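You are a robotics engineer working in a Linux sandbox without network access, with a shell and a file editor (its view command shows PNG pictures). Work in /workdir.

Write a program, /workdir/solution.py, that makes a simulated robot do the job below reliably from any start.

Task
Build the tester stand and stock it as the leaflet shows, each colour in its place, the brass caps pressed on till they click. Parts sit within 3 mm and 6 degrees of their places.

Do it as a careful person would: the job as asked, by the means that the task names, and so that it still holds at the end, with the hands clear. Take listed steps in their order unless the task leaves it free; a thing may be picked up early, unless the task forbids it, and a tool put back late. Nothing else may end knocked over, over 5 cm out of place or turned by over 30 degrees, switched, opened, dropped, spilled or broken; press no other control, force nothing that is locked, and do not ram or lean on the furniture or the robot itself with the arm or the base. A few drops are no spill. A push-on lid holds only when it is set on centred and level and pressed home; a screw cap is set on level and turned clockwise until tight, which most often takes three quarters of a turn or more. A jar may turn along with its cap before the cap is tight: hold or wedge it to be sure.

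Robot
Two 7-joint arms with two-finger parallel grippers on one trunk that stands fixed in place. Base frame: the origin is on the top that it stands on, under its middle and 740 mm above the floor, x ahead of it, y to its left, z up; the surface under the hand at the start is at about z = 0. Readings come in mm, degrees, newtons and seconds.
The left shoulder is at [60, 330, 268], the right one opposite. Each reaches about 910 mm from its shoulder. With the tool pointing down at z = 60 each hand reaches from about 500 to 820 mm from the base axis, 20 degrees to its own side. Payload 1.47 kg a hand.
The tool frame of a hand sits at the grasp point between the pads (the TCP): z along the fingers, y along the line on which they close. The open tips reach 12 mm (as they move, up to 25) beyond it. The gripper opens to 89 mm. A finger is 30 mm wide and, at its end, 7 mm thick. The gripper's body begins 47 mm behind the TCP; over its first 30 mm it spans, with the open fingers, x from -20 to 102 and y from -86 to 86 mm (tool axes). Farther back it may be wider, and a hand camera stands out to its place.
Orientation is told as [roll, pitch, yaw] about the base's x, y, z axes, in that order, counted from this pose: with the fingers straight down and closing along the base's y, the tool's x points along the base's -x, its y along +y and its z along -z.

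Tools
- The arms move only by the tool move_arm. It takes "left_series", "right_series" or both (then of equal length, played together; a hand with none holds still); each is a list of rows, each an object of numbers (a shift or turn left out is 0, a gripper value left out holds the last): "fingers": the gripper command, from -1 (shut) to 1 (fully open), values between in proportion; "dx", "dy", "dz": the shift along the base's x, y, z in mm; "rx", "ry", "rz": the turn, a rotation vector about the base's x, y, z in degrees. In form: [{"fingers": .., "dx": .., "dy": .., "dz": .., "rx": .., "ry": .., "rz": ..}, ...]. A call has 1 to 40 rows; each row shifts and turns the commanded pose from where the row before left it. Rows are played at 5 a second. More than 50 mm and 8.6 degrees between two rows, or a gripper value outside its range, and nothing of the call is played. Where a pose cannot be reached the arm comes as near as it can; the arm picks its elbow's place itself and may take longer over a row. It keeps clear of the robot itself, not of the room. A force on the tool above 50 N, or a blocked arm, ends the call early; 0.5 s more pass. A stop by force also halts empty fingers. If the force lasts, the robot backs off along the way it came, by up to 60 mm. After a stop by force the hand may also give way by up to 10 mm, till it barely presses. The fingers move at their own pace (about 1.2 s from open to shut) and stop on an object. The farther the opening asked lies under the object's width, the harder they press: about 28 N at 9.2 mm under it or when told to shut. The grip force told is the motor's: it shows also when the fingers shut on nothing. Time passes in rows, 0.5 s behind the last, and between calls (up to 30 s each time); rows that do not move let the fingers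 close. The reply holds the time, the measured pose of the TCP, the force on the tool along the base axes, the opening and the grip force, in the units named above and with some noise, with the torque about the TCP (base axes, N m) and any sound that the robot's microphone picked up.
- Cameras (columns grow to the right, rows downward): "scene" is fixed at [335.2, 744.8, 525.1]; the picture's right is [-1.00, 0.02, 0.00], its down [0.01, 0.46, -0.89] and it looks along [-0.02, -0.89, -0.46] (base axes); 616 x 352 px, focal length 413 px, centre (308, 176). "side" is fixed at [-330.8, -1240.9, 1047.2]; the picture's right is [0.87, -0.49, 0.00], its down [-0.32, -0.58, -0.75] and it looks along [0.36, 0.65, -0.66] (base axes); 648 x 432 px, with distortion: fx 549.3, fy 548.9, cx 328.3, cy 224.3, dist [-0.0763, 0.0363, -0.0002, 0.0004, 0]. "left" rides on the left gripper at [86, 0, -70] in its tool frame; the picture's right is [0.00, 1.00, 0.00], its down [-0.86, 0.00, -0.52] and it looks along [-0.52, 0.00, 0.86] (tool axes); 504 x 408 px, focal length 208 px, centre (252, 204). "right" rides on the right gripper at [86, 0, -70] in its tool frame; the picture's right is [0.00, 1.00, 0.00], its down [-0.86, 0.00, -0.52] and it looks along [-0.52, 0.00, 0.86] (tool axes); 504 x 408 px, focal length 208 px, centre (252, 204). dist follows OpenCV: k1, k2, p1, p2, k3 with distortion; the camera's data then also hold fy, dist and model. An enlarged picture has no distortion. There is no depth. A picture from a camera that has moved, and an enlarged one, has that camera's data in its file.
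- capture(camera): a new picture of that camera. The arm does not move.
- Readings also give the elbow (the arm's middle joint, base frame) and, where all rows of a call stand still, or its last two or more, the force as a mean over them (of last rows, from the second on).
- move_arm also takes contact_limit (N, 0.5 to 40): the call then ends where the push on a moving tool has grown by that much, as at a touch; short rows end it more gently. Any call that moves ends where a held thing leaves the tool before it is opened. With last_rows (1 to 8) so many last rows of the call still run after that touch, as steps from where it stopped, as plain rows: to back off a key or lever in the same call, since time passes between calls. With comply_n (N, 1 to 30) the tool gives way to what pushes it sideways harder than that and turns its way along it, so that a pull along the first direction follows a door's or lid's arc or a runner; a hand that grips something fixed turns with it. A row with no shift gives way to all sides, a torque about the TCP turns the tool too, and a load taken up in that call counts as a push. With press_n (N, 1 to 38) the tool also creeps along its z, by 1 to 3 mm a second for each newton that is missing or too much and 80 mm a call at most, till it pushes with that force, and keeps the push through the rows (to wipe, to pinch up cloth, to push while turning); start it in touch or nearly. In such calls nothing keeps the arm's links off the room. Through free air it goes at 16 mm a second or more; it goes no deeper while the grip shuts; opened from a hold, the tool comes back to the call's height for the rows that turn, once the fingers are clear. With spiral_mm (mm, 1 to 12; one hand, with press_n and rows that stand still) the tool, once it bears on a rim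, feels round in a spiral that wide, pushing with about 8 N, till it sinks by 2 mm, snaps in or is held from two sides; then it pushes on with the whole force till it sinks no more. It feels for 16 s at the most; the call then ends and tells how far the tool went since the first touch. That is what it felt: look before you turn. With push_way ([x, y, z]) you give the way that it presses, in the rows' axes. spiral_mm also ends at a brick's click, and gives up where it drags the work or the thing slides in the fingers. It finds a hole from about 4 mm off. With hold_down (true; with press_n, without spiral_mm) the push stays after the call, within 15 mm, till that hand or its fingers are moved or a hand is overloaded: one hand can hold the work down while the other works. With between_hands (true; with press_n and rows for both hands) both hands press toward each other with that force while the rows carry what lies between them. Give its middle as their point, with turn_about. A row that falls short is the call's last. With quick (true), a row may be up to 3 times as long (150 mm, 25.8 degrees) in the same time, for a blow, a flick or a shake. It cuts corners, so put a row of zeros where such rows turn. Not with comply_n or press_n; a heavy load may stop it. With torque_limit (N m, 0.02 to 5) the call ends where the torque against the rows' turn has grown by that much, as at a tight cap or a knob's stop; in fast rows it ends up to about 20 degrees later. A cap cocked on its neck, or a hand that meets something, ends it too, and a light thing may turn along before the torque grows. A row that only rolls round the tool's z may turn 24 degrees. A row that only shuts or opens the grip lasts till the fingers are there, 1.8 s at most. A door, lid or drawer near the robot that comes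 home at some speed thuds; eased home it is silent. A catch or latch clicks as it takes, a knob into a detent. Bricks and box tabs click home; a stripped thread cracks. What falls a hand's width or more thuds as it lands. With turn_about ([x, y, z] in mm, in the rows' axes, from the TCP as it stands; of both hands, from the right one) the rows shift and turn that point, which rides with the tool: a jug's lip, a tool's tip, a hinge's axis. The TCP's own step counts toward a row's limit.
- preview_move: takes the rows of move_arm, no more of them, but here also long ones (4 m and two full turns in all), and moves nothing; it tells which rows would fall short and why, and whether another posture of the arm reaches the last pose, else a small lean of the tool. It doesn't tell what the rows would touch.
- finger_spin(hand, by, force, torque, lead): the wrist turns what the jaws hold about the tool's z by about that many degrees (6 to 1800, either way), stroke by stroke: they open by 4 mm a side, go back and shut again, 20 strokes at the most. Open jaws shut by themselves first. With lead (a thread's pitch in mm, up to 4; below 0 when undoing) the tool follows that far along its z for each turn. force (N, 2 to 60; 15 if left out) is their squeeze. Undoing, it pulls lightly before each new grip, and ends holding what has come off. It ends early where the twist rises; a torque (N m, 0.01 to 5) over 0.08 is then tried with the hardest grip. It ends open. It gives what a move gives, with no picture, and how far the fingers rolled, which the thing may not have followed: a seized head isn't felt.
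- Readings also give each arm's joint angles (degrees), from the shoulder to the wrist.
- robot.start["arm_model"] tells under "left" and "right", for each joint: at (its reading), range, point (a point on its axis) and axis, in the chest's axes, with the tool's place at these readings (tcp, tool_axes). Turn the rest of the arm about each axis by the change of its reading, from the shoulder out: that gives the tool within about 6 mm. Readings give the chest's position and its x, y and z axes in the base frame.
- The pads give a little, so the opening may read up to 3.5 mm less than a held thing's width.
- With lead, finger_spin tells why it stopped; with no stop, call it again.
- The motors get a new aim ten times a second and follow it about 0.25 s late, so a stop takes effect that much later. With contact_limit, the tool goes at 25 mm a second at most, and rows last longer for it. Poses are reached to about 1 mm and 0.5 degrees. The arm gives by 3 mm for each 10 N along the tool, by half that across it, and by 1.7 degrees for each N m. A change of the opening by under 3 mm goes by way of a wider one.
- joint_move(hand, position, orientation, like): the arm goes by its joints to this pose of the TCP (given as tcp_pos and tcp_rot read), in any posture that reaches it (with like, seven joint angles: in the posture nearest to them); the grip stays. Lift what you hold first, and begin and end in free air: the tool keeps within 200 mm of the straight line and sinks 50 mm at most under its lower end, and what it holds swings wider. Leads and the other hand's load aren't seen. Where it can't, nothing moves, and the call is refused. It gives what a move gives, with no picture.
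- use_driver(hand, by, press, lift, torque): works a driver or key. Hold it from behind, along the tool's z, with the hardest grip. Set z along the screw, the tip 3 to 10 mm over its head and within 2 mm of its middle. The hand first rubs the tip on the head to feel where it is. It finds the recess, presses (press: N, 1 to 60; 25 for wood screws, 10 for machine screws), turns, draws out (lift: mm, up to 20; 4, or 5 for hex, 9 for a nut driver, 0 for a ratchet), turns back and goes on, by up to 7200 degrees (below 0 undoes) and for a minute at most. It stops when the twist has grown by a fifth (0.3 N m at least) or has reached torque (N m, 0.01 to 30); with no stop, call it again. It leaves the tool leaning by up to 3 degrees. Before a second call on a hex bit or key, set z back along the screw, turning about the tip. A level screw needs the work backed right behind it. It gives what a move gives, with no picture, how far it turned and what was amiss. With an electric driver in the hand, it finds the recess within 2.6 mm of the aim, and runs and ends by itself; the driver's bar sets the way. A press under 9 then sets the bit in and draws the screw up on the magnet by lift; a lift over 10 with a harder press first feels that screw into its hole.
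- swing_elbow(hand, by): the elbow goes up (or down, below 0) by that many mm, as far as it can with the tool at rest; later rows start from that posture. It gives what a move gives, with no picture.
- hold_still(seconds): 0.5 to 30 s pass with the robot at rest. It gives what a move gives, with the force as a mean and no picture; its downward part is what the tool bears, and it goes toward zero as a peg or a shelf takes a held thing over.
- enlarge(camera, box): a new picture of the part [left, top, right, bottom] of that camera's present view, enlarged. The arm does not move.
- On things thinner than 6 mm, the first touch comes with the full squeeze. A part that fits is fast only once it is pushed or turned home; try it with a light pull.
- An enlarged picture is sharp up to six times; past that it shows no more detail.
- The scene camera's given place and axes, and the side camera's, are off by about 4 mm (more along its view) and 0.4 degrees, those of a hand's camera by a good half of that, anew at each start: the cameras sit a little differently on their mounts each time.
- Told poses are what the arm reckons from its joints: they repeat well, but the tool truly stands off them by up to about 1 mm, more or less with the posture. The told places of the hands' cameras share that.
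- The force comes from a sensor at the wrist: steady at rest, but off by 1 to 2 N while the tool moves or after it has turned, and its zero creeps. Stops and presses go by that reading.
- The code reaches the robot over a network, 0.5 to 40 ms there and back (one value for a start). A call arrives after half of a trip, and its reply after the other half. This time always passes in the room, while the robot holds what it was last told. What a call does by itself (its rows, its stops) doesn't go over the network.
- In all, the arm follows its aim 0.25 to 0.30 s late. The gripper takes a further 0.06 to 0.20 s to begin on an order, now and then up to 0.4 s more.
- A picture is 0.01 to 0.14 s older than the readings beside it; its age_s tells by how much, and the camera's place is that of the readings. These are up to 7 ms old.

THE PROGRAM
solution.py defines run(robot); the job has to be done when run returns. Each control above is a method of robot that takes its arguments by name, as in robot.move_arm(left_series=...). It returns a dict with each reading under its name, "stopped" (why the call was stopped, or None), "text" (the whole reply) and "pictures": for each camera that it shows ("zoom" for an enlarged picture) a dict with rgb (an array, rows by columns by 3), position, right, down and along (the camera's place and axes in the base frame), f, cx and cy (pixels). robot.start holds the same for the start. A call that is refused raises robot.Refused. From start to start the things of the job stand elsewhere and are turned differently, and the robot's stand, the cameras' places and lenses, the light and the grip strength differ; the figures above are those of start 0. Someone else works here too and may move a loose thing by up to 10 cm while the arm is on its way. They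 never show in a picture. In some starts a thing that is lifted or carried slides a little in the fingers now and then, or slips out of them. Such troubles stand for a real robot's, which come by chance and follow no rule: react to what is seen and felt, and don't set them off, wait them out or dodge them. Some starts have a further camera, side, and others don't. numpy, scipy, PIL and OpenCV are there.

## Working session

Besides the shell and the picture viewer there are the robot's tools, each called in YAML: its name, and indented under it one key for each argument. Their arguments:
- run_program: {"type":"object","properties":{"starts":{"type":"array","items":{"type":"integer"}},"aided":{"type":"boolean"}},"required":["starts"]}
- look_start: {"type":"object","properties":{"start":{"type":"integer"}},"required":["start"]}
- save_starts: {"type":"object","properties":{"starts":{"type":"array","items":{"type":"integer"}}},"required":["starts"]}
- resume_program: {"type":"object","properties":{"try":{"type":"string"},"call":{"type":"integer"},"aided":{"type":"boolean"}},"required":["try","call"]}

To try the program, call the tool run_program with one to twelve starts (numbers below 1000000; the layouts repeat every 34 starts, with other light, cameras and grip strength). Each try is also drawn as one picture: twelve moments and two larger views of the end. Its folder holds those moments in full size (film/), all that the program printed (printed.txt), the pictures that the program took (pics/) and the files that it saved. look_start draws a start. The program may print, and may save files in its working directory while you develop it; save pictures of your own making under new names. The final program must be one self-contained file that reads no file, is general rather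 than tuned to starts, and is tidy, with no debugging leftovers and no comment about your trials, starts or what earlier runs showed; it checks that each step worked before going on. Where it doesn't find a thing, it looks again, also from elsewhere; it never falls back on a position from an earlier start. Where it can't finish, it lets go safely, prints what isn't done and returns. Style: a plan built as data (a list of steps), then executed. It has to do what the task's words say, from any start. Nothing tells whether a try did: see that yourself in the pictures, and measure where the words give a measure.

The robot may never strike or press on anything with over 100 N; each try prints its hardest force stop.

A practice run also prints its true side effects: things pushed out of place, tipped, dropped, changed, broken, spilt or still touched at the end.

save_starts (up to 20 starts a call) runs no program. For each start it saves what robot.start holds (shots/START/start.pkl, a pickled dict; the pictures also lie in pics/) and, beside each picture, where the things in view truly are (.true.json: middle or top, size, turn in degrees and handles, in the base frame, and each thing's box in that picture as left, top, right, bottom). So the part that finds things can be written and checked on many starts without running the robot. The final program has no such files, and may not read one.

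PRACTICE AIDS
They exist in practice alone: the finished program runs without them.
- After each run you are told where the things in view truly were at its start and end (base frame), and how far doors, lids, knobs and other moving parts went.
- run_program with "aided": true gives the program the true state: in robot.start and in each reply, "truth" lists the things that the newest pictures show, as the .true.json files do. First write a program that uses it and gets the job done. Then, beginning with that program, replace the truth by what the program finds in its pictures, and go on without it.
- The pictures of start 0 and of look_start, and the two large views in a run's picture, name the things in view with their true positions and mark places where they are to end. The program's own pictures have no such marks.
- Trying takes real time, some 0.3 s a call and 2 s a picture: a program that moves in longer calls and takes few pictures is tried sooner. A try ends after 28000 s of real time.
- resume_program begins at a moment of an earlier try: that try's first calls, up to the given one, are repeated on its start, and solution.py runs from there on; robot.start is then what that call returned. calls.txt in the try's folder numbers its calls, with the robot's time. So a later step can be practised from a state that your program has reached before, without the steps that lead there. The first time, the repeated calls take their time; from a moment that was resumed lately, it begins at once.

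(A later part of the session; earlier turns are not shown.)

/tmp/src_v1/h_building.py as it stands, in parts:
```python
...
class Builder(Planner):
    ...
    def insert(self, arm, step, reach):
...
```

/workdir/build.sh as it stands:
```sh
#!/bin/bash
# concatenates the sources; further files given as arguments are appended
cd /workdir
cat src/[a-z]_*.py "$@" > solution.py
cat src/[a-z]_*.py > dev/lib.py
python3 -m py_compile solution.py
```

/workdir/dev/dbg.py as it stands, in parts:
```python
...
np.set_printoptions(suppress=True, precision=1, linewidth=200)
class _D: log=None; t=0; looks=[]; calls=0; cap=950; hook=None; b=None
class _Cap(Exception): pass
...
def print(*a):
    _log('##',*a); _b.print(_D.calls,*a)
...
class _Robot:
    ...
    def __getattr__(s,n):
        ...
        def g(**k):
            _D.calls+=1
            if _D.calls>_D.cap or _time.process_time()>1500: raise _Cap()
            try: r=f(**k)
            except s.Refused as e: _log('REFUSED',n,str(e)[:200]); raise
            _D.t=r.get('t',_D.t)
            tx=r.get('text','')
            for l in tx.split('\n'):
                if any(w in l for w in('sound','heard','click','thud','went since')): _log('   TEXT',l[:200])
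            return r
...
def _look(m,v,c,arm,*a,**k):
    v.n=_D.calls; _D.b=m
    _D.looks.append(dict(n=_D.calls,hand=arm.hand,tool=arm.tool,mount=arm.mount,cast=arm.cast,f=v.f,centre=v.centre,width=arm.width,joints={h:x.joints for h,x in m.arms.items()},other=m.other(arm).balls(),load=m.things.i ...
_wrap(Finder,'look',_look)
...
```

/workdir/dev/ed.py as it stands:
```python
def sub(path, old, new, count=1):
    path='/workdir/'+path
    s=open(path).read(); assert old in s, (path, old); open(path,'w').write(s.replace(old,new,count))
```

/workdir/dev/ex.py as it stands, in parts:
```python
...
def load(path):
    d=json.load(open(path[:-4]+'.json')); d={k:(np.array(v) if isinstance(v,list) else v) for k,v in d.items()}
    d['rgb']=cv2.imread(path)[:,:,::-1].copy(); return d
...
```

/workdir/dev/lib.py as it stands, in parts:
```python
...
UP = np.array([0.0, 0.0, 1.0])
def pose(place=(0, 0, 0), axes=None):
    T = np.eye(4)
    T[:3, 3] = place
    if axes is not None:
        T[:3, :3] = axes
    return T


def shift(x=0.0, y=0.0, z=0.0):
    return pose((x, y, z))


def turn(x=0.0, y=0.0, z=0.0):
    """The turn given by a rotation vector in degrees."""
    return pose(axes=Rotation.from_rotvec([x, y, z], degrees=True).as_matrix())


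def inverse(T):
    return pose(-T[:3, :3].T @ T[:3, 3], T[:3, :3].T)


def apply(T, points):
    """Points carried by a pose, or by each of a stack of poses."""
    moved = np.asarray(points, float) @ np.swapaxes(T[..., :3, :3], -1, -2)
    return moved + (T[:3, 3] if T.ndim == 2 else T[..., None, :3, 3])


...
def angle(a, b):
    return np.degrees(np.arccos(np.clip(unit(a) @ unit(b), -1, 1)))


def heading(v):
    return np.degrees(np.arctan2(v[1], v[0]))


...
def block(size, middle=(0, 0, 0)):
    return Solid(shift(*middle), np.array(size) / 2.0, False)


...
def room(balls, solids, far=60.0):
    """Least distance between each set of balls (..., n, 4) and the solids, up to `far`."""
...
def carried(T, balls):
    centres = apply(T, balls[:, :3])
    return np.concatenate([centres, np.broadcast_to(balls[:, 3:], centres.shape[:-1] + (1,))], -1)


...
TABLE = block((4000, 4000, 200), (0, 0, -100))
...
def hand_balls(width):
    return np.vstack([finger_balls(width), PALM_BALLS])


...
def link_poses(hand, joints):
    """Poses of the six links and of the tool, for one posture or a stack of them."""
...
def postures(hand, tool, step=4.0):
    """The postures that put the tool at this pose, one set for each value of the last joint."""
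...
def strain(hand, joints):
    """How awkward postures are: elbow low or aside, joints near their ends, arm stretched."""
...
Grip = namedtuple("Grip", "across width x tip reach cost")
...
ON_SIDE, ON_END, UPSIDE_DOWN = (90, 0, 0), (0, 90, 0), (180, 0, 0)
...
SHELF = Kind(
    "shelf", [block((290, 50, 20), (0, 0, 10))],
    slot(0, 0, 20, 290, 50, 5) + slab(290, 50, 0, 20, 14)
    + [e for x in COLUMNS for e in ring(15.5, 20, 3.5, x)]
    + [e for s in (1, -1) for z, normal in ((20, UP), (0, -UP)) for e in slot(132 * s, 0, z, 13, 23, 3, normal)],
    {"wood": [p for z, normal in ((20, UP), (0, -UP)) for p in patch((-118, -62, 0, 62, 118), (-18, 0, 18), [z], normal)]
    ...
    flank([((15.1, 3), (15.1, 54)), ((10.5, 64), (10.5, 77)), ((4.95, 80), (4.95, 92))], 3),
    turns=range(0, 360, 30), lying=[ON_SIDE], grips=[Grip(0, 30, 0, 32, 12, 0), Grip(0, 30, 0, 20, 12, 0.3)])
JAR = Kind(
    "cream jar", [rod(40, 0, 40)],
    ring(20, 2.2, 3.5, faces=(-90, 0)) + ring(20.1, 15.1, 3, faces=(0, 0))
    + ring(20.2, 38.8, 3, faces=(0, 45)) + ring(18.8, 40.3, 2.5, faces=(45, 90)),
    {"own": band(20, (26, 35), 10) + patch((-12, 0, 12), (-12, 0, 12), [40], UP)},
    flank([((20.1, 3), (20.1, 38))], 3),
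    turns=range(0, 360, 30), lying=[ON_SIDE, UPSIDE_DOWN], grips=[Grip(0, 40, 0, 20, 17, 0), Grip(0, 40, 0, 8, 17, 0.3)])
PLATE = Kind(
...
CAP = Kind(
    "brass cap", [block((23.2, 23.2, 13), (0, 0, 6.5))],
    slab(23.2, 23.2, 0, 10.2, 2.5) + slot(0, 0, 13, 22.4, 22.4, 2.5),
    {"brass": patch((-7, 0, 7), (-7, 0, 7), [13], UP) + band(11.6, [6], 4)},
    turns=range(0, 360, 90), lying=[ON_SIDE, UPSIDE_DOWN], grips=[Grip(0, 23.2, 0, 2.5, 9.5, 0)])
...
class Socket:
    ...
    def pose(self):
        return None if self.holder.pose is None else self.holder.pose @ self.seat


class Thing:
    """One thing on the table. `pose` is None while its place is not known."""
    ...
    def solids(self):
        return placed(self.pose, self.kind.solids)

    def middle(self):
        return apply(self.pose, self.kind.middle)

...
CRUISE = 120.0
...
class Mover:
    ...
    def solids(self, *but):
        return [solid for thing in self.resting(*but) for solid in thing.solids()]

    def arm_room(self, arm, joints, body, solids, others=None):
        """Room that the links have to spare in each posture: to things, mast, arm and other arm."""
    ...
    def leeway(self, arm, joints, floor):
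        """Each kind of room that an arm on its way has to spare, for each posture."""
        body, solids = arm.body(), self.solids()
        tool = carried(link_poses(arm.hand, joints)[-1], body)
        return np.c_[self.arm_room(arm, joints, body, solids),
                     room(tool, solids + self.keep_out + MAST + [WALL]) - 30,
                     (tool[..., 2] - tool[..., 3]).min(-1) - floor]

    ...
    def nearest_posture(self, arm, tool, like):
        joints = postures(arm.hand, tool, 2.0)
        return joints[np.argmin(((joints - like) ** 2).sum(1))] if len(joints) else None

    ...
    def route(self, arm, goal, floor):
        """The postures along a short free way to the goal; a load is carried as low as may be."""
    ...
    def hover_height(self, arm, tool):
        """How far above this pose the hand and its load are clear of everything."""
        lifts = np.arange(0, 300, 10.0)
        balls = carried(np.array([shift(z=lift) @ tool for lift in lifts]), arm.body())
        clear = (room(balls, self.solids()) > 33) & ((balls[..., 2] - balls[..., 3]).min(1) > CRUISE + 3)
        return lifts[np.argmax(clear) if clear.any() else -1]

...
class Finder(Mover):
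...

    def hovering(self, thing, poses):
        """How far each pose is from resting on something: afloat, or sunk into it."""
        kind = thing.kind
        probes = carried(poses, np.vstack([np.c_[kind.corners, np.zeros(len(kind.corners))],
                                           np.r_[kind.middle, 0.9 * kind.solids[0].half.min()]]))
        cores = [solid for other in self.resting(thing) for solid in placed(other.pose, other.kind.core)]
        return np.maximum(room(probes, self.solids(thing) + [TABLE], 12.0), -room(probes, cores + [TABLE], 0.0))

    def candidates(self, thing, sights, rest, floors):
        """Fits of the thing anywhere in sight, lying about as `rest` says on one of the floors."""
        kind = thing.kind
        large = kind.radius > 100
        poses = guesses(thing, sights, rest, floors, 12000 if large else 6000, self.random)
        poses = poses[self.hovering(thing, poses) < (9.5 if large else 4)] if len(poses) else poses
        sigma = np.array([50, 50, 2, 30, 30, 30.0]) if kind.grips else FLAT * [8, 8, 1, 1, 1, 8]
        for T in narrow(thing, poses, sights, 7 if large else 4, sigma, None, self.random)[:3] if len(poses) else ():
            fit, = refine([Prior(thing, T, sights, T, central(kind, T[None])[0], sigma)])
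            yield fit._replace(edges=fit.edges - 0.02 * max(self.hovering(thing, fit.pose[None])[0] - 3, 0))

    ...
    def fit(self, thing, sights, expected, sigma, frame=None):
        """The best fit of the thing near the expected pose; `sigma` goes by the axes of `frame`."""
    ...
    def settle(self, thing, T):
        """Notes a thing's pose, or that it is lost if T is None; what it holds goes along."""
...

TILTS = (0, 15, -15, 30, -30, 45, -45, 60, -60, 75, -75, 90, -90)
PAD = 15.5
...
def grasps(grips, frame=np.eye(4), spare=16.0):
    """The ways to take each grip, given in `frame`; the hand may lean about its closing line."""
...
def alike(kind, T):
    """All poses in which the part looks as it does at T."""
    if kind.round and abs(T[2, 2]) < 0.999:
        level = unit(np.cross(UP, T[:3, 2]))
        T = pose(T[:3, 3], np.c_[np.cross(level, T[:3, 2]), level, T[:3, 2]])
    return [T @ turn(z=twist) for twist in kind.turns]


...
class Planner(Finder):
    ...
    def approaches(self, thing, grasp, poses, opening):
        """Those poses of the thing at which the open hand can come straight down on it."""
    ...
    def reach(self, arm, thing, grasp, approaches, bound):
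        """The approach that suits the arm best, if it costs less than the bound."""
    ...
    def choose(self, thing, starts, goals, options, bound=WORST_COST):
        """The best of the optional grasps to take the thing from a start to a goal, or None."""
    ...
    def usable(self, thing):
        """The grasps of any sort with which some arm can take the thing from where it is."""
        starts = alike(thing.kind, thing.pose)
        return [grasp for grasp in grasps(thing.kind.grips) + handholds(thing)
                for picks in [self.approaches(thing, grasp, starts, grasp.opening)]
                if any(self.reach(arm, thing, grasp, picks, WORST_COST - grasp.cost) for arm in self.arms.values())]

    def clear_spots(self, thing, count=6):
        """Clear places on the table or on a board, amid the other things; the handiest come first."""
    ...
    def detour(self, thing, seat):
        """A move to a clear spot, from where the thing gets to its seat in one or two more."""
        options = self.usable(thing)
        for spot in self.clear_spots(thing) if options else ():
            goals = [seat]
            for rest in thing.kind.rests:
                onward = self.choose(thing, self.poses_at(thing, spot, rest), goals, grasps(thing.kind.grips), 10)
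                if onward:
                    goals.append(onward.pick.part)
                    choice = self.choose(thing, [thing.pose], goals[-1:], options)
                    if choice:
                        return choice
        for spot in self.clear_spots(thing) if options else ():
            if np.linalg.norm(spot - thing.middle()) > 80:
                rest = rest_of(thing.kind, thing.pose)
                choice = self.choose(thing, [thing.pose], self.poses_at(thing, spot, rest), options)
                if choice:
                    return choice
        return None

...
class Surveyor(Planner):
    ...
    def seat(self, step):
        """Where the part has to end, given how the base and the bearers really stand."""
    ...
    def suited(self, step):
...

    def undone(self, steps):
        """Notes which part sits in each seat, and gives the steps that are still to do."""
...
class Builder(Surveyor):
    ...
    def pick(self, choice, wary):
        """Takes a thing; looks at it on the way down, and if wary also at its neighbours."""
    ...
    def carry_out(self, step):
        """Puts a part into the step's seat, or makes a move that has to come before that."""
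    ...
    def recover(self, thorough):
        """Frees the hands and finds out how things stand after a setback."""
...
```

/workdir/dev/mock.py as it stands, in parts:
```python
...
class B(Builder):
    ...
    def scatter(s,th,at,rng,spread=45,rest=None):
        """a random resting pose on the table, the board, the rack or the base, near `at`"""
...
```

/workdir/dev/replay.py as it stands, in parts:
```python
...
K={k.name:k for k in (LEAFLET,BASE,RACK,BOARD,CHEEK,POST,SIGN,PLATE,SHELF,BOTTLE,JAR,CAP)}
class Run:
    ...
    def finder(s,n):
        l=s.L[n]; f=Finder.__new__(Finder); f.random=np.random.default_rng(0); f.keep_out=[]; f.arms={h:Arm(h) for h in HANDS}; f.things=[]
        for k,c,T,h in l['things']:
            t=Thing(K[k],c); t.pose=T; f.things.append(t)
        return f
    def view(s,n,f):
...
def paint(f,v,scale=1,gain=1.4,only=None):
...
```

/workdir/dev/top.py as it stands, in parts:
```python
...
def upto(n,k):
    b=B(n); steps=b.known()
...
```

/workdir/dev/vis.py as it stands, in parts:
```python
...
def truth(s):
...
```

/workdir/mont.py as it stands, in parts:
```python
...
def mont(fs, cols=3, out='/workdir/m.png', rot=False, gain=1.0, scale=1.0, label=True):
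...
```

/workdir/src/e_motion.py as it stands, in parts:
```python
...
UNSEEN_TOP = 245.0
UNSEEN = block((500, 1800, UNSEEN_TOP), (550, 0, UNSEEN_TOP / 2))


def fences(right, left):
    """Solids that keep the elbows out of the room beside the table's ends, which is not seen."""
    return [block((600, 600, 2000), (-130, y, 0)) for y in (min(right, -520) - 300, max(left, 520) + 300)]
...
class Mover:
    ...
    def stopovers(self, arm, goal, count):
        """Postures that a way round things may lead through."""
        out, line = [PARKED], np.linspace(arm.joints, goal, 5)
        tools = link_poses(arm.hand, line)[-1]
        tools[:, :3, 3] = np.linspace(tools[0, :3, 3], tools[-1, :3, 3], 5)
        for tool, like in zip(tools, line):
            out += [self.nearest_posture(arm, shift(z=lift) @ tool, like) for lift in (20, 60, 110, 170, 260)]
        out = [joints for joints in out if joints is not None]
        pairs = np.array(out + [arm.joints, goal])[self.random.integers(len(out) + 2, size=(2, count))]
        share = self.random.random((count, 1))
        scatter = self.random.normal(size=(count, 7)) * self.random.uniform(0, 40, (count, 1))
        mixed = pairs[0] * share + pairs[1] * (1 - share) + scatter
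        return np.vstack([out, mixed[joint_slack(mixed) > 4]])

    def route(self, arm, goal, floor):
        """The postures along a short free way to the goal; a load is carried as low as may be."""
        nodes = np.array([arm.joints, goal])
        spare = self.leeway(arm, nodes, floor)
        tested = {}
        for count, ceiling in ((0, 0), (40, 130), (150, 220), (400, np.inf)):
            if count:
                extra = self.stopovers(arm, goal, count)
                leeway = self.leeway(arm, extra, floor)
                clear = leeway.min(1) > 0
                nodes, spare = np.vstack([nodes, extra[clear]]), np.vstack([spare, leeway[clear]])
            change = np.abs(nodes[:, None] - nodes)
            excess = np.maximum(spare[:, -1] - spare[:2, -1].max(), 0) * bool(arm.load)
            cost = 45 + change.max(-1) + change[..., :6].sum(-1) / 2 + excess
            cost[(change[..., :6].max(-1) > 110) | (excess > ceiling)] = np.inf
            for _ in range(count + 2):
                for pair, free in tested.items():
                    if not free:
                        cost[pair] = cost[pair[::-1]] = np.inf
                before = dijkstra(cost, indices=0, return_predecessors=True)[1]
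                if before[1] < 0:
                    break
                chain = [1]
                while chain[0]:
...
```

View /workdir/m.png

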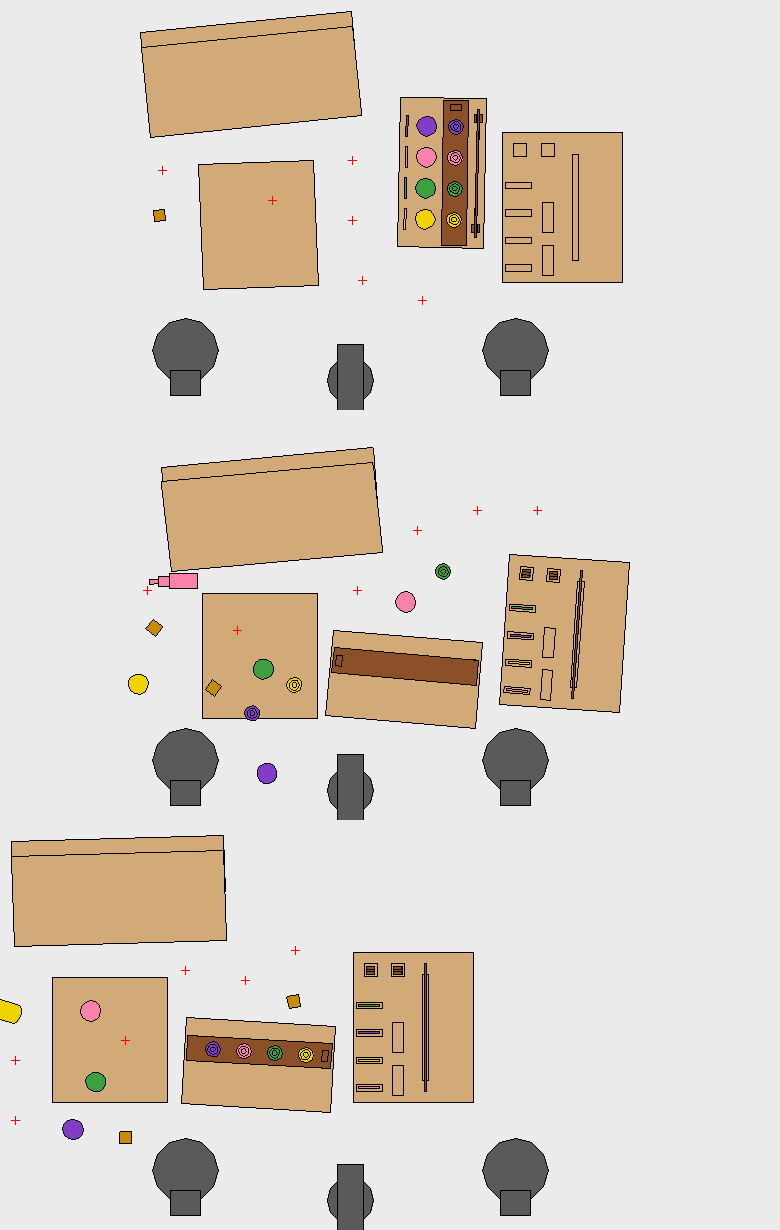

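```bash
cd /workdir && grep -n "search brass\|fit brass" runs/020_start2/log.txt | head -8; grep -h "search brass" runs/01[56]_start2/log.txt | head; cat > dev/t13.py <<'E'
from top import *
b,steps=upto(8,7); th=b.suited(steps[7])[0]; seat=b.seat(steps[7])
for i in range(3):
    ch=b.choose(th,[th.pose],[seat],grasps(JAR.grips)); print('direct',ch and ch.cost, 'seat only',b.choose(th,[seat],[seat],grasps(JAR.grips)) is not None, seat[:3,3])
    ch=b.detour(th,seat); print(ch.cost,ch.place.part[:3,3]); th.pose=ch.place.part
for g in grasps(JAR.grips)[:5]:
    ap=b.approaches(th,g,alike(JAR,seat),g.width+7); print(len(ap),[ (h,r and round(r.cost,1)) for h,a in b.arms.items() for r in [b.reach(a,th,g,ap,16)]])
E
python3 dev/t13.py; ls runs/*_start3/pics | head -30; cat shots/3/pics/000_scene.true.json | head -c 600
```

```text
40:  25   40   search brass cap ('76/92 n344', array([330.2, 382.2,   7.9]), 5) 
41:  25   40   search brass cap ('59/92 n330', array([330.1, 382.1,   8.3]), 4) 
173:  83  160   fit brass cap [83] 0/0 n0 LOOSE [ 0.  0. -0.  0.  0.  0.] BAD
174:  83  160   fit brass cap [83] 0/0 n0 STANDING [0. 0. 0. 0. 0. 0.] BAD
175:  83  160   fit brass cap [83] 0/0 n0 LOOSE [ 0.  0. -0.  0.  0.  0.] BAD
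176:  83  160   fit brass cap [83] 0/0 n0 STANDING [0. 0. 0. 0. 0. 0.] BAD
228:  90  175   fit brass cap [87, 89] 0/0 n0 LOOSE [ 0.  0. -0.  0.  0.  0.] BAD
229:  90  175   fit brass cap [87, 89] 0/0 n0 STANDING [0. 0. 0. 0. 0. 0.] BAD
  23   40   search brass cap ('76/92 n343', array([329.5, 382.1,   8. ]), 2) 
  23   40   search brass cap ('67/89 n333', array([288.2, 309. ,  13. ]), 21) 
  23   44   search brass cap ('77/91 n344', array([330.2, 382.4,   7.3]), 3) 
  23   44   search brass cap ('70/92 n360', array([288.5, 309.3,  10.8]), 13) 
direct None seat only False [244.3 278.6  10. ]
0.7286384174539889 [160.  669.9   0. ]
direct None seat only False [244.3 278.6  10. ]
0.43206868425891415 [280.  669.9   0. ]
direct None seat only False [244.3 278.6  10. ]
0.24431283821081465 [440.  209.9   0. ]
0 [('left', None), ('right', None)]
0 [('left', None), ('right', None)]
3 [('left', None), ('right', None)]
3 [('left', None), ('right', None)]
3 [('left', None), ('right', None)]
runs/012_start3/pics:
000_left.json
000_left.png
000_right.json
000_right.png
000_scene.json
000_scene.png
000_side.json
000_side.png
001_scene.json
001_scene.png
004_zoom.json
004_zoom.png
006_zoom.json
006_zoom.png
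009_zoom.json
009_zoom.png
011_zoom.json
011_zoom.png

runs/013_start3/pics:
000_left.json
000_left.png
000_right.json
000_right.png
000_scene.json
000_scene.png
000_side.json
000_side.png
006_scene.json
{"time_s": 0.0, "things": [{"name": "tester stand base", "centre": [222.0, -107.0, 13.0], "size": [300.0, 172.0, 26.0], "yaw": -95.0, "tilt": 0, "foot_top_z": [0.0, 26.0], "box": [235, 163, 340, 222]}, {"name": "shelf cheek", "centre": [211.0, -392.0, 49.0], "size": [12.0, 50.0, 80.0], "yaw": -94.0, "tilt": 0, "foot_top_z": [9.0, 89.0], "box": [242, 132, 260, 158]}, {"name": "forked post", "centre": [430.0, -407.0, 120.0], "size": [16.0, 16.0, 222.0], "yaw": -94.0, "tilt": 0, "foot_top_z": [9.0, 231.0], "box": [163, 86, 172, 161]}, {"name": "shelf cheek", "centre": [296.0, -398.0, 49.0], "size
```

```bash
cd /workdir && cat > dev/t14.py <<'E'
from replay import *
R=Run('020_start2'); ns=sorted(R.L)[:8]
f=R.finder(50); print([(str(t),t.middle()) for t in f.things if t.kind is CAP])
mont([paint(f,R.view(n,f),only=[t for t in f.things if t.kind is CAP]) for n in ns[:4]],2)
E
python3 dev/t14.py
```

```text
[('brass cap', array([329.9, 382.1,   7.1])), ('brass cap', array([330. , 381.9,   7. ]))]
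```

View /workdir/m.png

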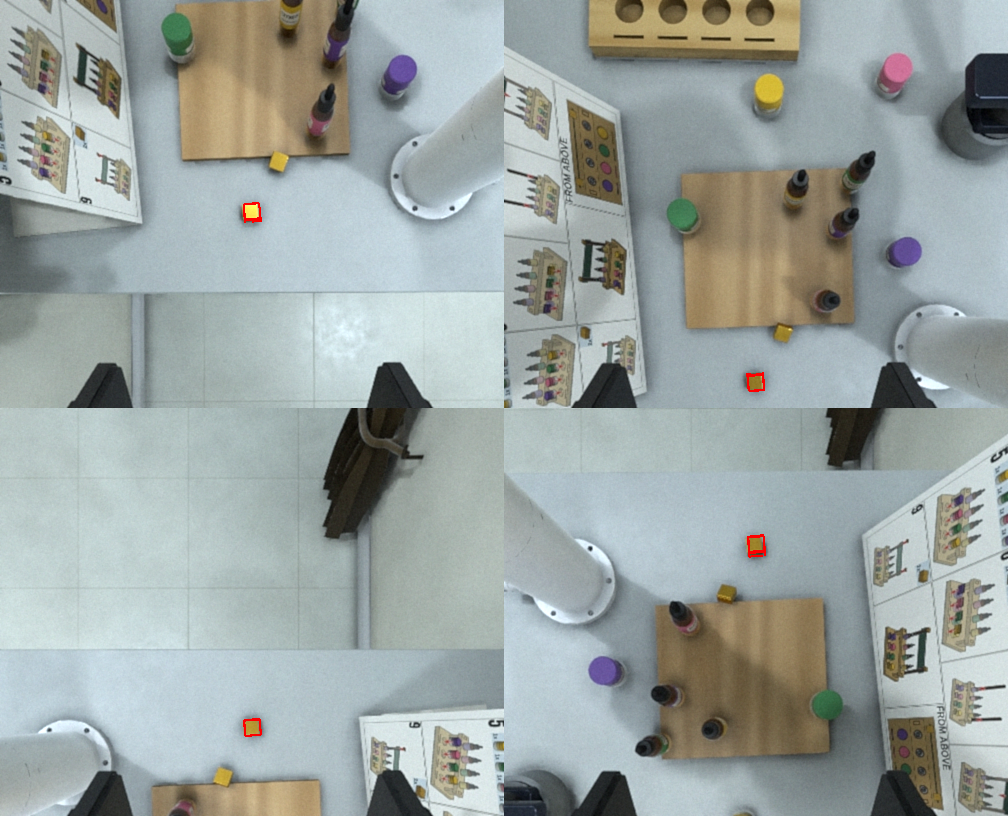

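```bash
cd /workdir && cat > dev/t13.py <<'E'
from top import *
b,steps=upto(8,7); th=b.suited(steps[7])[0]; seat=b.seat(steps[7])
P=[seat@turn(z=a) for a in range(0,360,10)]
for g in grasps(JAR.grips)[:9]:
    ap=b.approaches(th,g,P,g.width+7); lean=round(np.degrees(np.arctan2(g.hold[0,2],-g.hold[2,2])))
    o=[]
    for c,T in ap:
        r=[]
        for h,a in b.arms.items():
            q=postures(h,T@inverse(g.hold),5.)
            if not len(q): r.append('-'); continue
            body=np.vstack([hand_balls(g.opening),carried(g.hold,th.kind.balls)])
            sp=b.arm_room(a,q,body,b.solids(th)); k=np.argmax(sp.min(1)); r.append('%s s%.0f j6=%d'%(sp[k].round().astype(int).tolist(),strain(h,q[k]),q[k,5]))
        o.append('   cam %d %s'%(heading((T@inverse(g.hold))[:3,0]),r))
    print('lean',lean); print('\n'.join(o[:9]))
E
python3 dev/t13.py | cut -c1-150
```

```text
lean 0
   cam 16 ['[11, 45, 22, 435] s5 j6=61', '[11, 45, 135, 29] s4 j6=100']
lean 15
   cam 36 ['-', '[40, 45, 202, -20] s1 j6=33']
lean -15
   cam 156 ['-', '[23, 45, 113, -25] s5 j6=116']
   cam 166 ['-', '[40, 45, 181, -32] s1 j6=63']
   cam 176 ['-', '[40, 45, 188, -37] s0 j6=50']
   cam -173 ['-', '[40, 45, 192, -38] s1 j6=43']
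   cam -163 ['-', '[40, 45, 196, -35] s2 j6=40']
   cam 146 ['-', '[32, 45, 122, -18] s4 j6=113']
   cam -153 ['-', '[40, 45, 199, -29] s2 j6=37']
   cam 136 ['-', '[12, 45, 109, -12] s5 j6=121']
   cam -143 ['-', '[40, 45, 202, -20] s1 j6=33']
lean 30
   cam -3 ['-', '[8, 45, 85, -100] s9 j6=128']
   cam 6 ['-', '[40, -33, 188, -101] s4 j6=59']
   cam -13 ['-', '[40, 45, 137, -88] s2 j6=102']
   cam -23 ['-', '[40, 45, 122, -77] s3 j6=109']
   cam 16 ['-', '[40, -18, 192, -82] s5 j6=59']
   cam 26 ['-', '[40, -58, 189, -59] s2 j6=41']
   cam -33 ['-', '[40, 45, 115, -61] s3 j6=109']
   cam 36 ['-', '[40, -30, 193, -35] s2 j6=22']
   cam -43 ['-', '[40, 45, 82, -55] s6 j6=123']
lean -30
   cam 156 ['-', '[40, 45, 127, -77] s3 j6=109']
   cam 166 ['-', '[40, 45, 137, -88] s2 j6=102']
   cam 176 ['-', '[8, 45, 85, -100] s9 j6=128']
   cam -173 ['-', '[40, -33, 188, -101] s4 j6=59']
   cam -163 ['-', '[40, -18, 192, -82] s5 j6=59']
   cam -153 ['-', '[40, -58, 202, -59] s3 j6=41']
   cam 146 ['-', '[40, 45, 128, -61] s3 j6=109']
   cam -143 ['-', '[40, -30, 193, -35] s3 j6=22']
   cam 136 ['-', '[40, 45, 103, -55] s6 j6=123']
lean 45
   cam 16 ['-', '[40, 45, 194, -58] s1 j6=43']
   cam 6 ['-', '[36, 45, 110, -72] s6 j6=116']
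   cam -3 ['-', '[40, -32, 190, -77] s2 j6=47']
   cam -13 ['-', '[40, 45, 178, -98] s1 j6=67']
   cam -23 ['-', '[40, 11, 74, -98] s8 j6=135']
   cam 26 ['-', '[40, 45, 196, -35] s1 j6=35']
   cam -33 ['-', '[40, 45, 140, -95] s5 j6=100']
   cam 36 ['-', '[40, 45, 191, -10] s1 j6=20']
   cam -43 ['-', '-']
lean -45
   cam -163 ['-', '[40, 45, 194, -58] s1 j6=43']
   cam -173 ['-', '[36, 45, 110, -72] s5 j6=116']
   cam 176 ['-', '[40, -32, 190, -77] s2 j6=47']
   cam 166 ['-', '[40, 45, 178, -98] s1 j6=67']
   cam 156 ['-', '[40, 11, 74, -98] s8 j6=135']
   cam -153 ['-', '[40, 45, 196, -35] s1 j6=35']
   cam 146 ['-', '[40, 45, 140, -95] s5 j6=100']
   cam -143 ['-', '[40, 45, 191, -10] s1 j6=20']
   cam 136 ['-', '-']
lean 60
   cam 16 ['-', '[40, -25, 196, -29] s8 j6=43']
   cam 6 ['-', '[40, -48, 195, -50] s2 j6=35']
   cam -3 ['-', '[40, -8, 186, -82] s2 j6=57']
   cam -13 ['-', '[40, -8, 158, -113] s8 j6=83']
   cam -23 ['-', '[40, -48, 133, -97] s9 j6=100']
   cam 26 ['-', '[-9, 45, 114, -10] s10 j6=112']
   cam -33 ['-', '-']
   cam 36 ['[40, 45, 23, 294] s5 j6=59', '[39, 45, 137, 10] s7 j6=98']
   cam -43 ['-', '-']
lean -60
```

```bash
cd /workdir && python3 - <<'E'
import sys; sys.path.insert(0,'dev')
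from ed import sub
sub('src/c_parts.py','''    turns=range(0, 360, 30), lying=[ON_SIDE], grips=[Grip(0, 30, 0, 32, 12, 0), Grip(0, 30, 0, 20, 12, 0.3)])''',
'''    turns=range(0, 360, 10), lying=[ON_SIDE],
    grips=[Grip(0, 30, 0, 32, 12, 0), Grip(0, 30, 0, 20, 12, 0.3), Grip(0, 30, 0, 30, 5, 1), Grip(0, 20.5, 0, 62, 6, 2)])''')
sub('src/c_parts.py','''    turns=range(0, 360, 30), lying=[ON_SIDE, UPSIDE_DOWN], grips=[Grip(0, 40, 0, 20, 17, 0), Grip(0, 40, 0, 8, 17, 0.3)])''',
'''    turns=range(0, 360, 10), lying=[ON_SIDE, UPSIDE_DOWN],
    grips=[Grip(0, 40, 0, 20, 17, 0), Grip(0, 40, 0, 27, 6, 0.7)])''')
sub('src/g_grasping.py','TILTS = (0, 15, -15, 30, -30, 45, -45, 60, -60, 75, -75, 90, -90)','TILTS = [side * tilt for tilt in (8, 15, 22, 30, 37, 45, 52, 60, 75, 90) for side in (1, -1)] + [0]')
sub('src/f_finding.py','''    def hovering(self, thing, poses):
        """How far each pose is from resting on something: afloat, or sunk into it."""''','''    def hovering(self, thing, poses):
        """How far each pose is from resting on something: afloat, and sunk into it."""''')
sub('src/f_finding.py','''        return np.maximum(room(probes, self.solids(thing) + [TABLE], 12.0), -room(probes, cores + [TABLE], 0.0))''',
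'''        return np.array([room(probes, self.solids(thing) + [TABLE], 12.0), -room(probes, cores + [TABLE], 0.0)])''')
sub('src/f_finding.py','poses[self.hovering(thing, poses) < (9.5','poses[self.hovering(thing, poses).max(0) < (9.5')
sub('src/f_finding.py','''            yield fit._replace(edges=fit.edges - 0.02 * max(self.hovering(thing, fit.pose[None])[0] - 3, 0))''',
'''            afloat, sunk = self.hovering(thing, fit.pose[None])[:, 0]
            if sunk < 9:
                yield fit._replace(edges=fit.edges - 0.02 * max(afloat - 3, sunk - 3, 0))''')
sub('src/g_grasping.py','''        options = self.usable(thing)
        for spot in self.clear_spots(thing) if options else ():
            goals = [seat]''','''        options = self.choose(thing, [seat], [seat], grasps(thing.kind.grips)) and self.usable(thing)
        for spot in self.clear_spots(thing) if options else ():
            goals = [seat]''')
import pickle,numpy as np
sys.path.insert(0,'.')
from lib import *
W=pickle.load(open('dev/world2.pkl','rb')); W[-1]=(W[-1][0],None,shift(288.4,309,12)@turn(z=15)@turn(x=20)@shift(z=-6.5)); pickle.dump(W,open('dev/world2.pkl','wb'))
E
./build.sh && (OMP_NUM_THREADS=1 python3 dev/mock.py 3:0 2:0 > /tmp/a.txt 2>&1 & OMP_NUM_THREADS=1 python3 dev/mock.py 8:0 11:0 > /tmp/b.txt 2>&1; wait; cat /tmp/a.txt /tmp/b.txt | cut -c1-400)
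cat > dev/t15.py <<'E'
from top import *
for n in (2,8,11,0,13,14):
    b,steps=upto(n,2); st=steps[2]; th=b.suited(st)[0]
    ch=b.choose(th,[th.pose],[b.seat(st)],grasps(SHELF.grips)); b.pick(ch,False); a=ch.arm
    tool=ch.place.part@inverse(a.hold); h=b.hover_height(a,tool); goal=b.nearest_posture(a,shift(z=h)@tool,ch.place.joints)
    print(n,a.joints.round(),goal.round(),a.tool[:3,3].round(),tool[:3,3].round(),h); print(b.leeway(a,np.array([a.joints,goal]),CRUISE).round().tolist())
    o=[]
    for i in range(4):
        t=time.time()
        try: r=b.route(a,goal,CRUISE); o.append((len(r),link_poses(a.hand,r)[-1][:,2,3].max().round(),round(time.time()-t,1)))
        except Setback as e: o.append(('X',round(time.time()-t,1)))
    print(o)
E
python3 dev/t15.py | sed 's/np.float64//g'
```

```text
3:0 534 calls 15s 20 moves ['The stand is built and stocked.']
2:0 530 calls 12s 21 moves ['shelf at +0 mm: no free way for the right arm', 'The stand is built and stocked.']
8:0 532 calls 15s 21 moves ['shelf at +0 mm: no free way for the right arm', 'The stand is built and stocked.']
11:0 544 calls 15s 21 moves ['shelf at +0 mm: no free way for the right arm', 'The stand is built and stocked.']
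2 [-92.  -0.  48. 130.   0.  50. -18.] [ 19. -13.  -0. 143.  -0.  50.  20.] [ 378. -636.  155.] [ 415. -209.   96.] 60.0
[[40.0, 45.0, 132.0, 459.0, 30.0, 10.0], [40.0, 45.0, 130.0, 406.0, 10.0, 10.0]]
[('X', 5.7), ('X', 5.6), ('X', 5.2), ('X', 4.9)]
8 [ -2. -13.   2. 143.   1.  50.  16.] [ 61.  22.   5. 101.  -2.  58. 160.] [ 434. -328.  157.] [297. 182.  95.] 60.0
[[40.0, 45.0, 130.0, 395.0, 30.0, 11.0], [40.0, 45.0, 196.0, 82.0, 10.0, 10.0]]
[(3, (217.0), 0.3), (3, (183.0), 0.8), (3, (266.0), 0.3), (2, (240.0), 0.2)]
11 [-24.  -1. -45. 128.  11.  62. -46.] [ -2.   3.  12. 126.  -1.  51.  20.] [ 237. -695.  161.] [ 509. -248.   96.] 60.0
[[12.0, 45.0, 160.0, 399.0, 14.0, 11.0], [40.0, 45.0, 163.0, 394.0, 10.0, 10.0]]
[(2, (340.0), 1.3), ('X', 5.0), (2, (351.0), 1.2), ('X', 5.0)]
0 [-65.  -3.   5. 131.   3.  55. -90.] [  19.  -41.    2.  164.    2.   57. -154.] [ 275. -685.  163.] [ 295. -241.   95.] 60.0
[[40.0, 45.0, 154.0, 427.0, 0.0, 12.0], [40.0, 45.0, 52.0, 407.0, 10.0, 10.0]]
[(2, (216.0), 0.2), (3, (177.0), 0.3), (2, (188.0), 0.2), (3, (179.0), 0.3)]
13 [-24. -27. -36. 150. -19.  53. 148.] [ 39. -23.   1. 152.   0.  51. 130.] [ 222. -619.  156.] [ 307. -120.   96.] 60.0
[[40.0, 45.0, 114.0, 381.0, 29.0, 10.0], [40.0, 45.0, 108.0, 254.0, 10.0, 10.0]]
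[(2, (201.0), 0.1), (2, (176.0), 0.1), (2, (176.0), 0.1), (2, (176.0), 0.1)]
14 [-30.   4.  -5. 122.   4.  67. 150.] [ 33. -32.   5. 159.  12.  48. -58.] [ 409. -559.  165.] [ 291. -128.   97.] 60.0
[[40.0, 45.0, 172.0, 407.0, 30.0, 11.0], [40.0, 45.0, 86.0, 252.0, 10.0, 10.0]]
[(4, (275.0), 0.4), (2, (361.0), 3.8), (3, (160.0), 4.5), (2, (365.0), 1.3)]
```

```bash
cd /workdir && python3 - <<'E'
import sys; sys.path.insert(0,'dev')
from ed import sub
sub('src/e_motion.py','''        for count, ceiling in ((0, 0), (40, 130), (150, 220), (400, np.inf)):
''','''        for count, least, most in ((0, 0, 0), (40, -np.inf, 100), (60, 115, 200), (150, 115, np.inf), (400, -np.inf, np.inf)):
''')
sub('src/e_motion.py','''            excess = np.maximum(spare[:, -1] - spare[:2, -1].max(), 0) * bool(arm.load)
            cost = 45 + change.max(-1) + change[..., :6].sum(-1) / 2 + excess
            cost[(change[..., :6].max(-1) > 110) | (excess > ceiling)] = np.inf
''','''            height = spare[:, -1] - spare[:2, -1].max()
            barred = ((height < least) | (height > most)) & (np.arange(len(nodes)) > 1) & bool(arm.load)
            cost = 45 + change.max(-1) + change[..., :6].sum(-1) / 2 + np.maximum(height, 0) * bool(arm.load)
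            cost[(change[..., :6].max(-1) > 110) | barred] = np.inf
''')
sub('src/e_motion.py','for lift in (20, 60, 110, 170, 260)]','for lift in (20, 50, 85, 130, 170, 260)]')
E
./build.sh; python3 dev/t15.py | sed 's/np.float64//g' | grep "^\[("
```

```text
[(2, (366.0), 0.8), (3, (286.0), 0.7), (3, (287.0), 0.8), (3, (286.0), 0.8)]
[(2, (310.0), 0.8), (2, (324.0), 0.6), (2, (306.0), 0.3), (2, (347.0), 0.6)]
[(2, (380.0), 0.6), (2, (415.0), 0.6), (3, (287.0), 0.8), (3, (290.0), 0.7)]
[(2, (197.0), 0.1), (3, (177.0), 0.3), (3, (177.0), 0.3), (3, (179.0), 0.3)]
[(2, (200.0), 0.1), (2, (176.0), 0.1), (2, (176.0), 0.1), (2, (176.0), 0.1)]
[(2, (386.0), 0.5), (3, (330.0), 0.7), (2, (391.0), 0.6), (3, (333.0), 0.7)]
```

```bash
cd /workdir && python3 - <<'E'
import sys; sys.path.insert(0,'dev')
from ed import sub
sub('src/e_motion.py','''        for count, least, most in ((0, 0, 0), (40, -np.inf, 100), (60, 115, 200), (150, 115, np.inf), (400, -np.inf, np.inf)):
''','''        for count, least, most in ROUTE_SEARCHES:
''')
sub('src/e_motion.py','''UNSEEN = block((500, 1800, UNSEEN_TOP), (550, 0, UNSEEN_TOP / 2))
''','''UNSEEN = block((500, 1800, UNSEEN_TOP), (550, 0, UNSEEN_TOP / 2))

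# Each search for a way tries so many more stopovers, which have a load so much above its ends.
ROUTE_SEARCHES = ((0, 0, 0), (40, -100, 60), (200, -100, 110), (60, 110, 170), (150, 110, 500), (400, -500, 500))
''')
E
./build.sh; python3 dev/t15.py | sed 's/np.float64//g' | grep "^\[("
cat > dev/t16.py <<'E'
"""planning after random drops"""
from top import *
import collections
N=int(sys.argv[1]); seed=int(sys.argv[2]); ks=list(map(int,sys.argv[3:])); rng=np.random.default_rng(seed); res=collections.defaultdict(list); fails=[]
lib.print=lambda *a: None
for i in range(N):
    n=rng.choice([0,2,3,7,8,10,11,12,13,14]); k=ks[i%len(ks)]; b,steps=upto(n,k); st=steps[k]
    th=[t for t in b.suited(st) if t.socket not in b.seats][0]; s=rng.random()
    at=th.middle()*s+(1-s)*st.socket.pose()[:3,3]; T=b.scatter(th,at,rng); b.truth[th]=T; b.settle(th,T)
    for o in b.suited(st):
        if o is not th and o.socket not in b.seats: o.colour='spare'
    t=time.process_time(); err=[]
    for tr in range(5):
        try: b.carry_out(st)
        except Setback as e:
            err.append(str(e)); b.recover(False)
            if 'no way' in str(e): break
        if st not in b.undone(steps): break
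    ok=st not in b.undone(steps); res[st.kind.name,round(angle(T[:3,2],UP)),round(abs(T[2,0]))].append(len(b.moves) if ok else 'X')
    if not ok or err: print(n,k,'ok' if ok else 'FAIL',apply(T,th.kind.middle).round(),T[:3,2].round(1),b.moves,err,'%.0fs'%(time.process_time()-t),flush=True)
    if not ok: fails.append((n,k,T))
for k in sorted(res): print(k,res[k])
pickle.dump(fails,open(f'/tmp/fails{seed}.pkl','wb'))
E
export OMP_NUM_THREADS=1; (timeout 550 python3 dev/t16.py 60 1 0 1 2 > /tmp/a.txt 2>&1 & timeout 550 python3 dev/t16.py 60 2 3 5 7 10 11 15 18 > /tmp/b.txt 2>&1; wait; cat /tmp/a.txt /tmp/b.txt | cut -c1-250)
```

```text
[(3, (319.0), 3.0), (3, (315.0), 2.8), (3, (319.0), 2.9), (3, (305.0), 3.2)]
[(3, (269.0), 0.4), (2, (221.0), 0.9), (2, (225.0), 0.2), (2, (256.0), 0.3)]
[(3, (230.0), 1.3), (2, (330.0), 2.4), (4, (241.0), 0.3), (3, (290.0), 2.6)]
[(2, (197.0), 0.2), (3, (177.0), 0.3), (3, (177.0), 0.2), (3, (179.0), 0.2)]
[(2, (200.0), 0.1), (2, (176.0), 0.2), (2, (176.0), 0.1), (2, (176.0), 0.1)]
[(3, (291.0), 1.7), (3, (271.0), 1.3), (3, (288.0), 1.7), (3, (233.0), 1.6)]
3 2 FAIL [  86. -504.   25.] [ 1.  -0.3  0. ] [] ['there is no way to take the part'] 1s
12 0 FAIL [ 120. -254.    6.] [-1.  -0.1  0. ] [] ['there is no way to take the part'] 2s
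UNREACHABLE
('cheek', 0, 0) [1, 1, 1, 1]
('cheek', 90, 0) [1, 1, 2, 1, 2, 1, 1, 1, 1, 'X', 2, 1, 2, 2, 2, 1, 1, 1, 2, 1, 1, 2, 1, 1, 2, 1, 1, 1, 2, 1, 2, 2, 1]
('cheek', 90, 1) [1, 1, 2]
('shelf', 0, 0) [3, 1, 1, 1, 1, 1, 1, 1, 1, 1, 1, 1]
('shelf', 90, 0) [2, 'X', 3, 2, 2]
('shelf', 180, 0) [2, 2, 2]
13 3 FAIL [239.  51.  15.] [-1.   0.1  0. ] [] ['there is no way to take the part'] 1s
0 5 FAIL [ 414. -216.   41.] [-1.  -0.3  0. ] [] ['there is no way to take the part'] 1s
7 7 FAIL [197. -69.  46.] [-0.4  0.9  0. ] [] ['there is no way to take the part'] 2s
2 11 FAIL [ 397. -202.   28.] [0.8 0.6 0. ] [] ['there is no way to take the part'] 1s
2 11 FAIL [ 400. -230.   28.] [-0.5 -0.9  0. ] [] ['there is no way to take the part'] 1s
14 15 FAIL [ 303. -126.   34.] [0.2 1.  0. ] [] ['there is no way to take the part'] 1s
0 10 FAIL [ 363. -227.   46.] [ 0. -0. -1.] [] ['there is no way to take the part'] 2s
8 11 FAIL [193. 223.  28.] [-1.   0.3  0. ] [] ['there is no way to take the part'] 0s
11 10 FAIL [ 602. -265.   46.] [ 0.  0. -1.] [] ['there is no way to take the part'] 1s
14 18 FAIL [350. -51.  32.] [ 0. -0. -1.] [] ['there is no way to take the part'] 0s
7 7 FAIL [253. -51.  46.] [ 0. -0. -1.] [] ['there is no way to take the part'] 2s
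('brass cap', 0, 0) [1, 1, 1, 1]
('brass cap', 90, 0) [2, 1, 1]
('brass cap', 180, 0) ['X']
('cream jar', 0, 0) [1, 1, 1, 1]
('cream jar', 90, 0) [1, 'X', 1, 1, 1, 1, 1]
('cream jar', 180, 0) [2, 2, 'X', 2, 'X', 'X', 2]
('forked post', 90, 0) [1, 1, 2, 'X', 1, 1, 1, 1]
('name plate', 90, 0) [2, 1, 'X', 'X', 3, 'X', 2, 2]
('serum bottle', 0, 0) [1]
('serum bottle', 90, 0) ['X', 1, 'X', 1, 1, 1, 1, 1, 1, 1, 1, 1, 1, 1, 1, 1, 1]
```

```bash
cd /workdir && python3 - <<'E'
import sys; sys.path.insert(0,'dev')
from ed import sub
sub('dev/dbg.py',"cap=950; hook=None; b=None","cap=850; hook=None; b=None; truth=None")
sub('dev/dbg.py',"            _D.t=r.get('t',_D.t)\n","            _D.t=r.get('t',_D.t); _D.truth=r.get('truth')\n")
sub('dev/dbg.py',"dict(n=_D.calls,hand","dict(n=_D.calls,truth=_D.truth,hand")
sub('dev/replay.py',"t=Thing(K[k],c); t.pose=T; f.things.append(t)","t=Thing(K[k],c); t.pose=T; f.things.append(t)")
sub('dev/replay.py',"f.keep_out=[];","f.keep_out=[]; f.sockets=[];")
E
./build.sh dev/dbg.py
```

```text
(no output)
```

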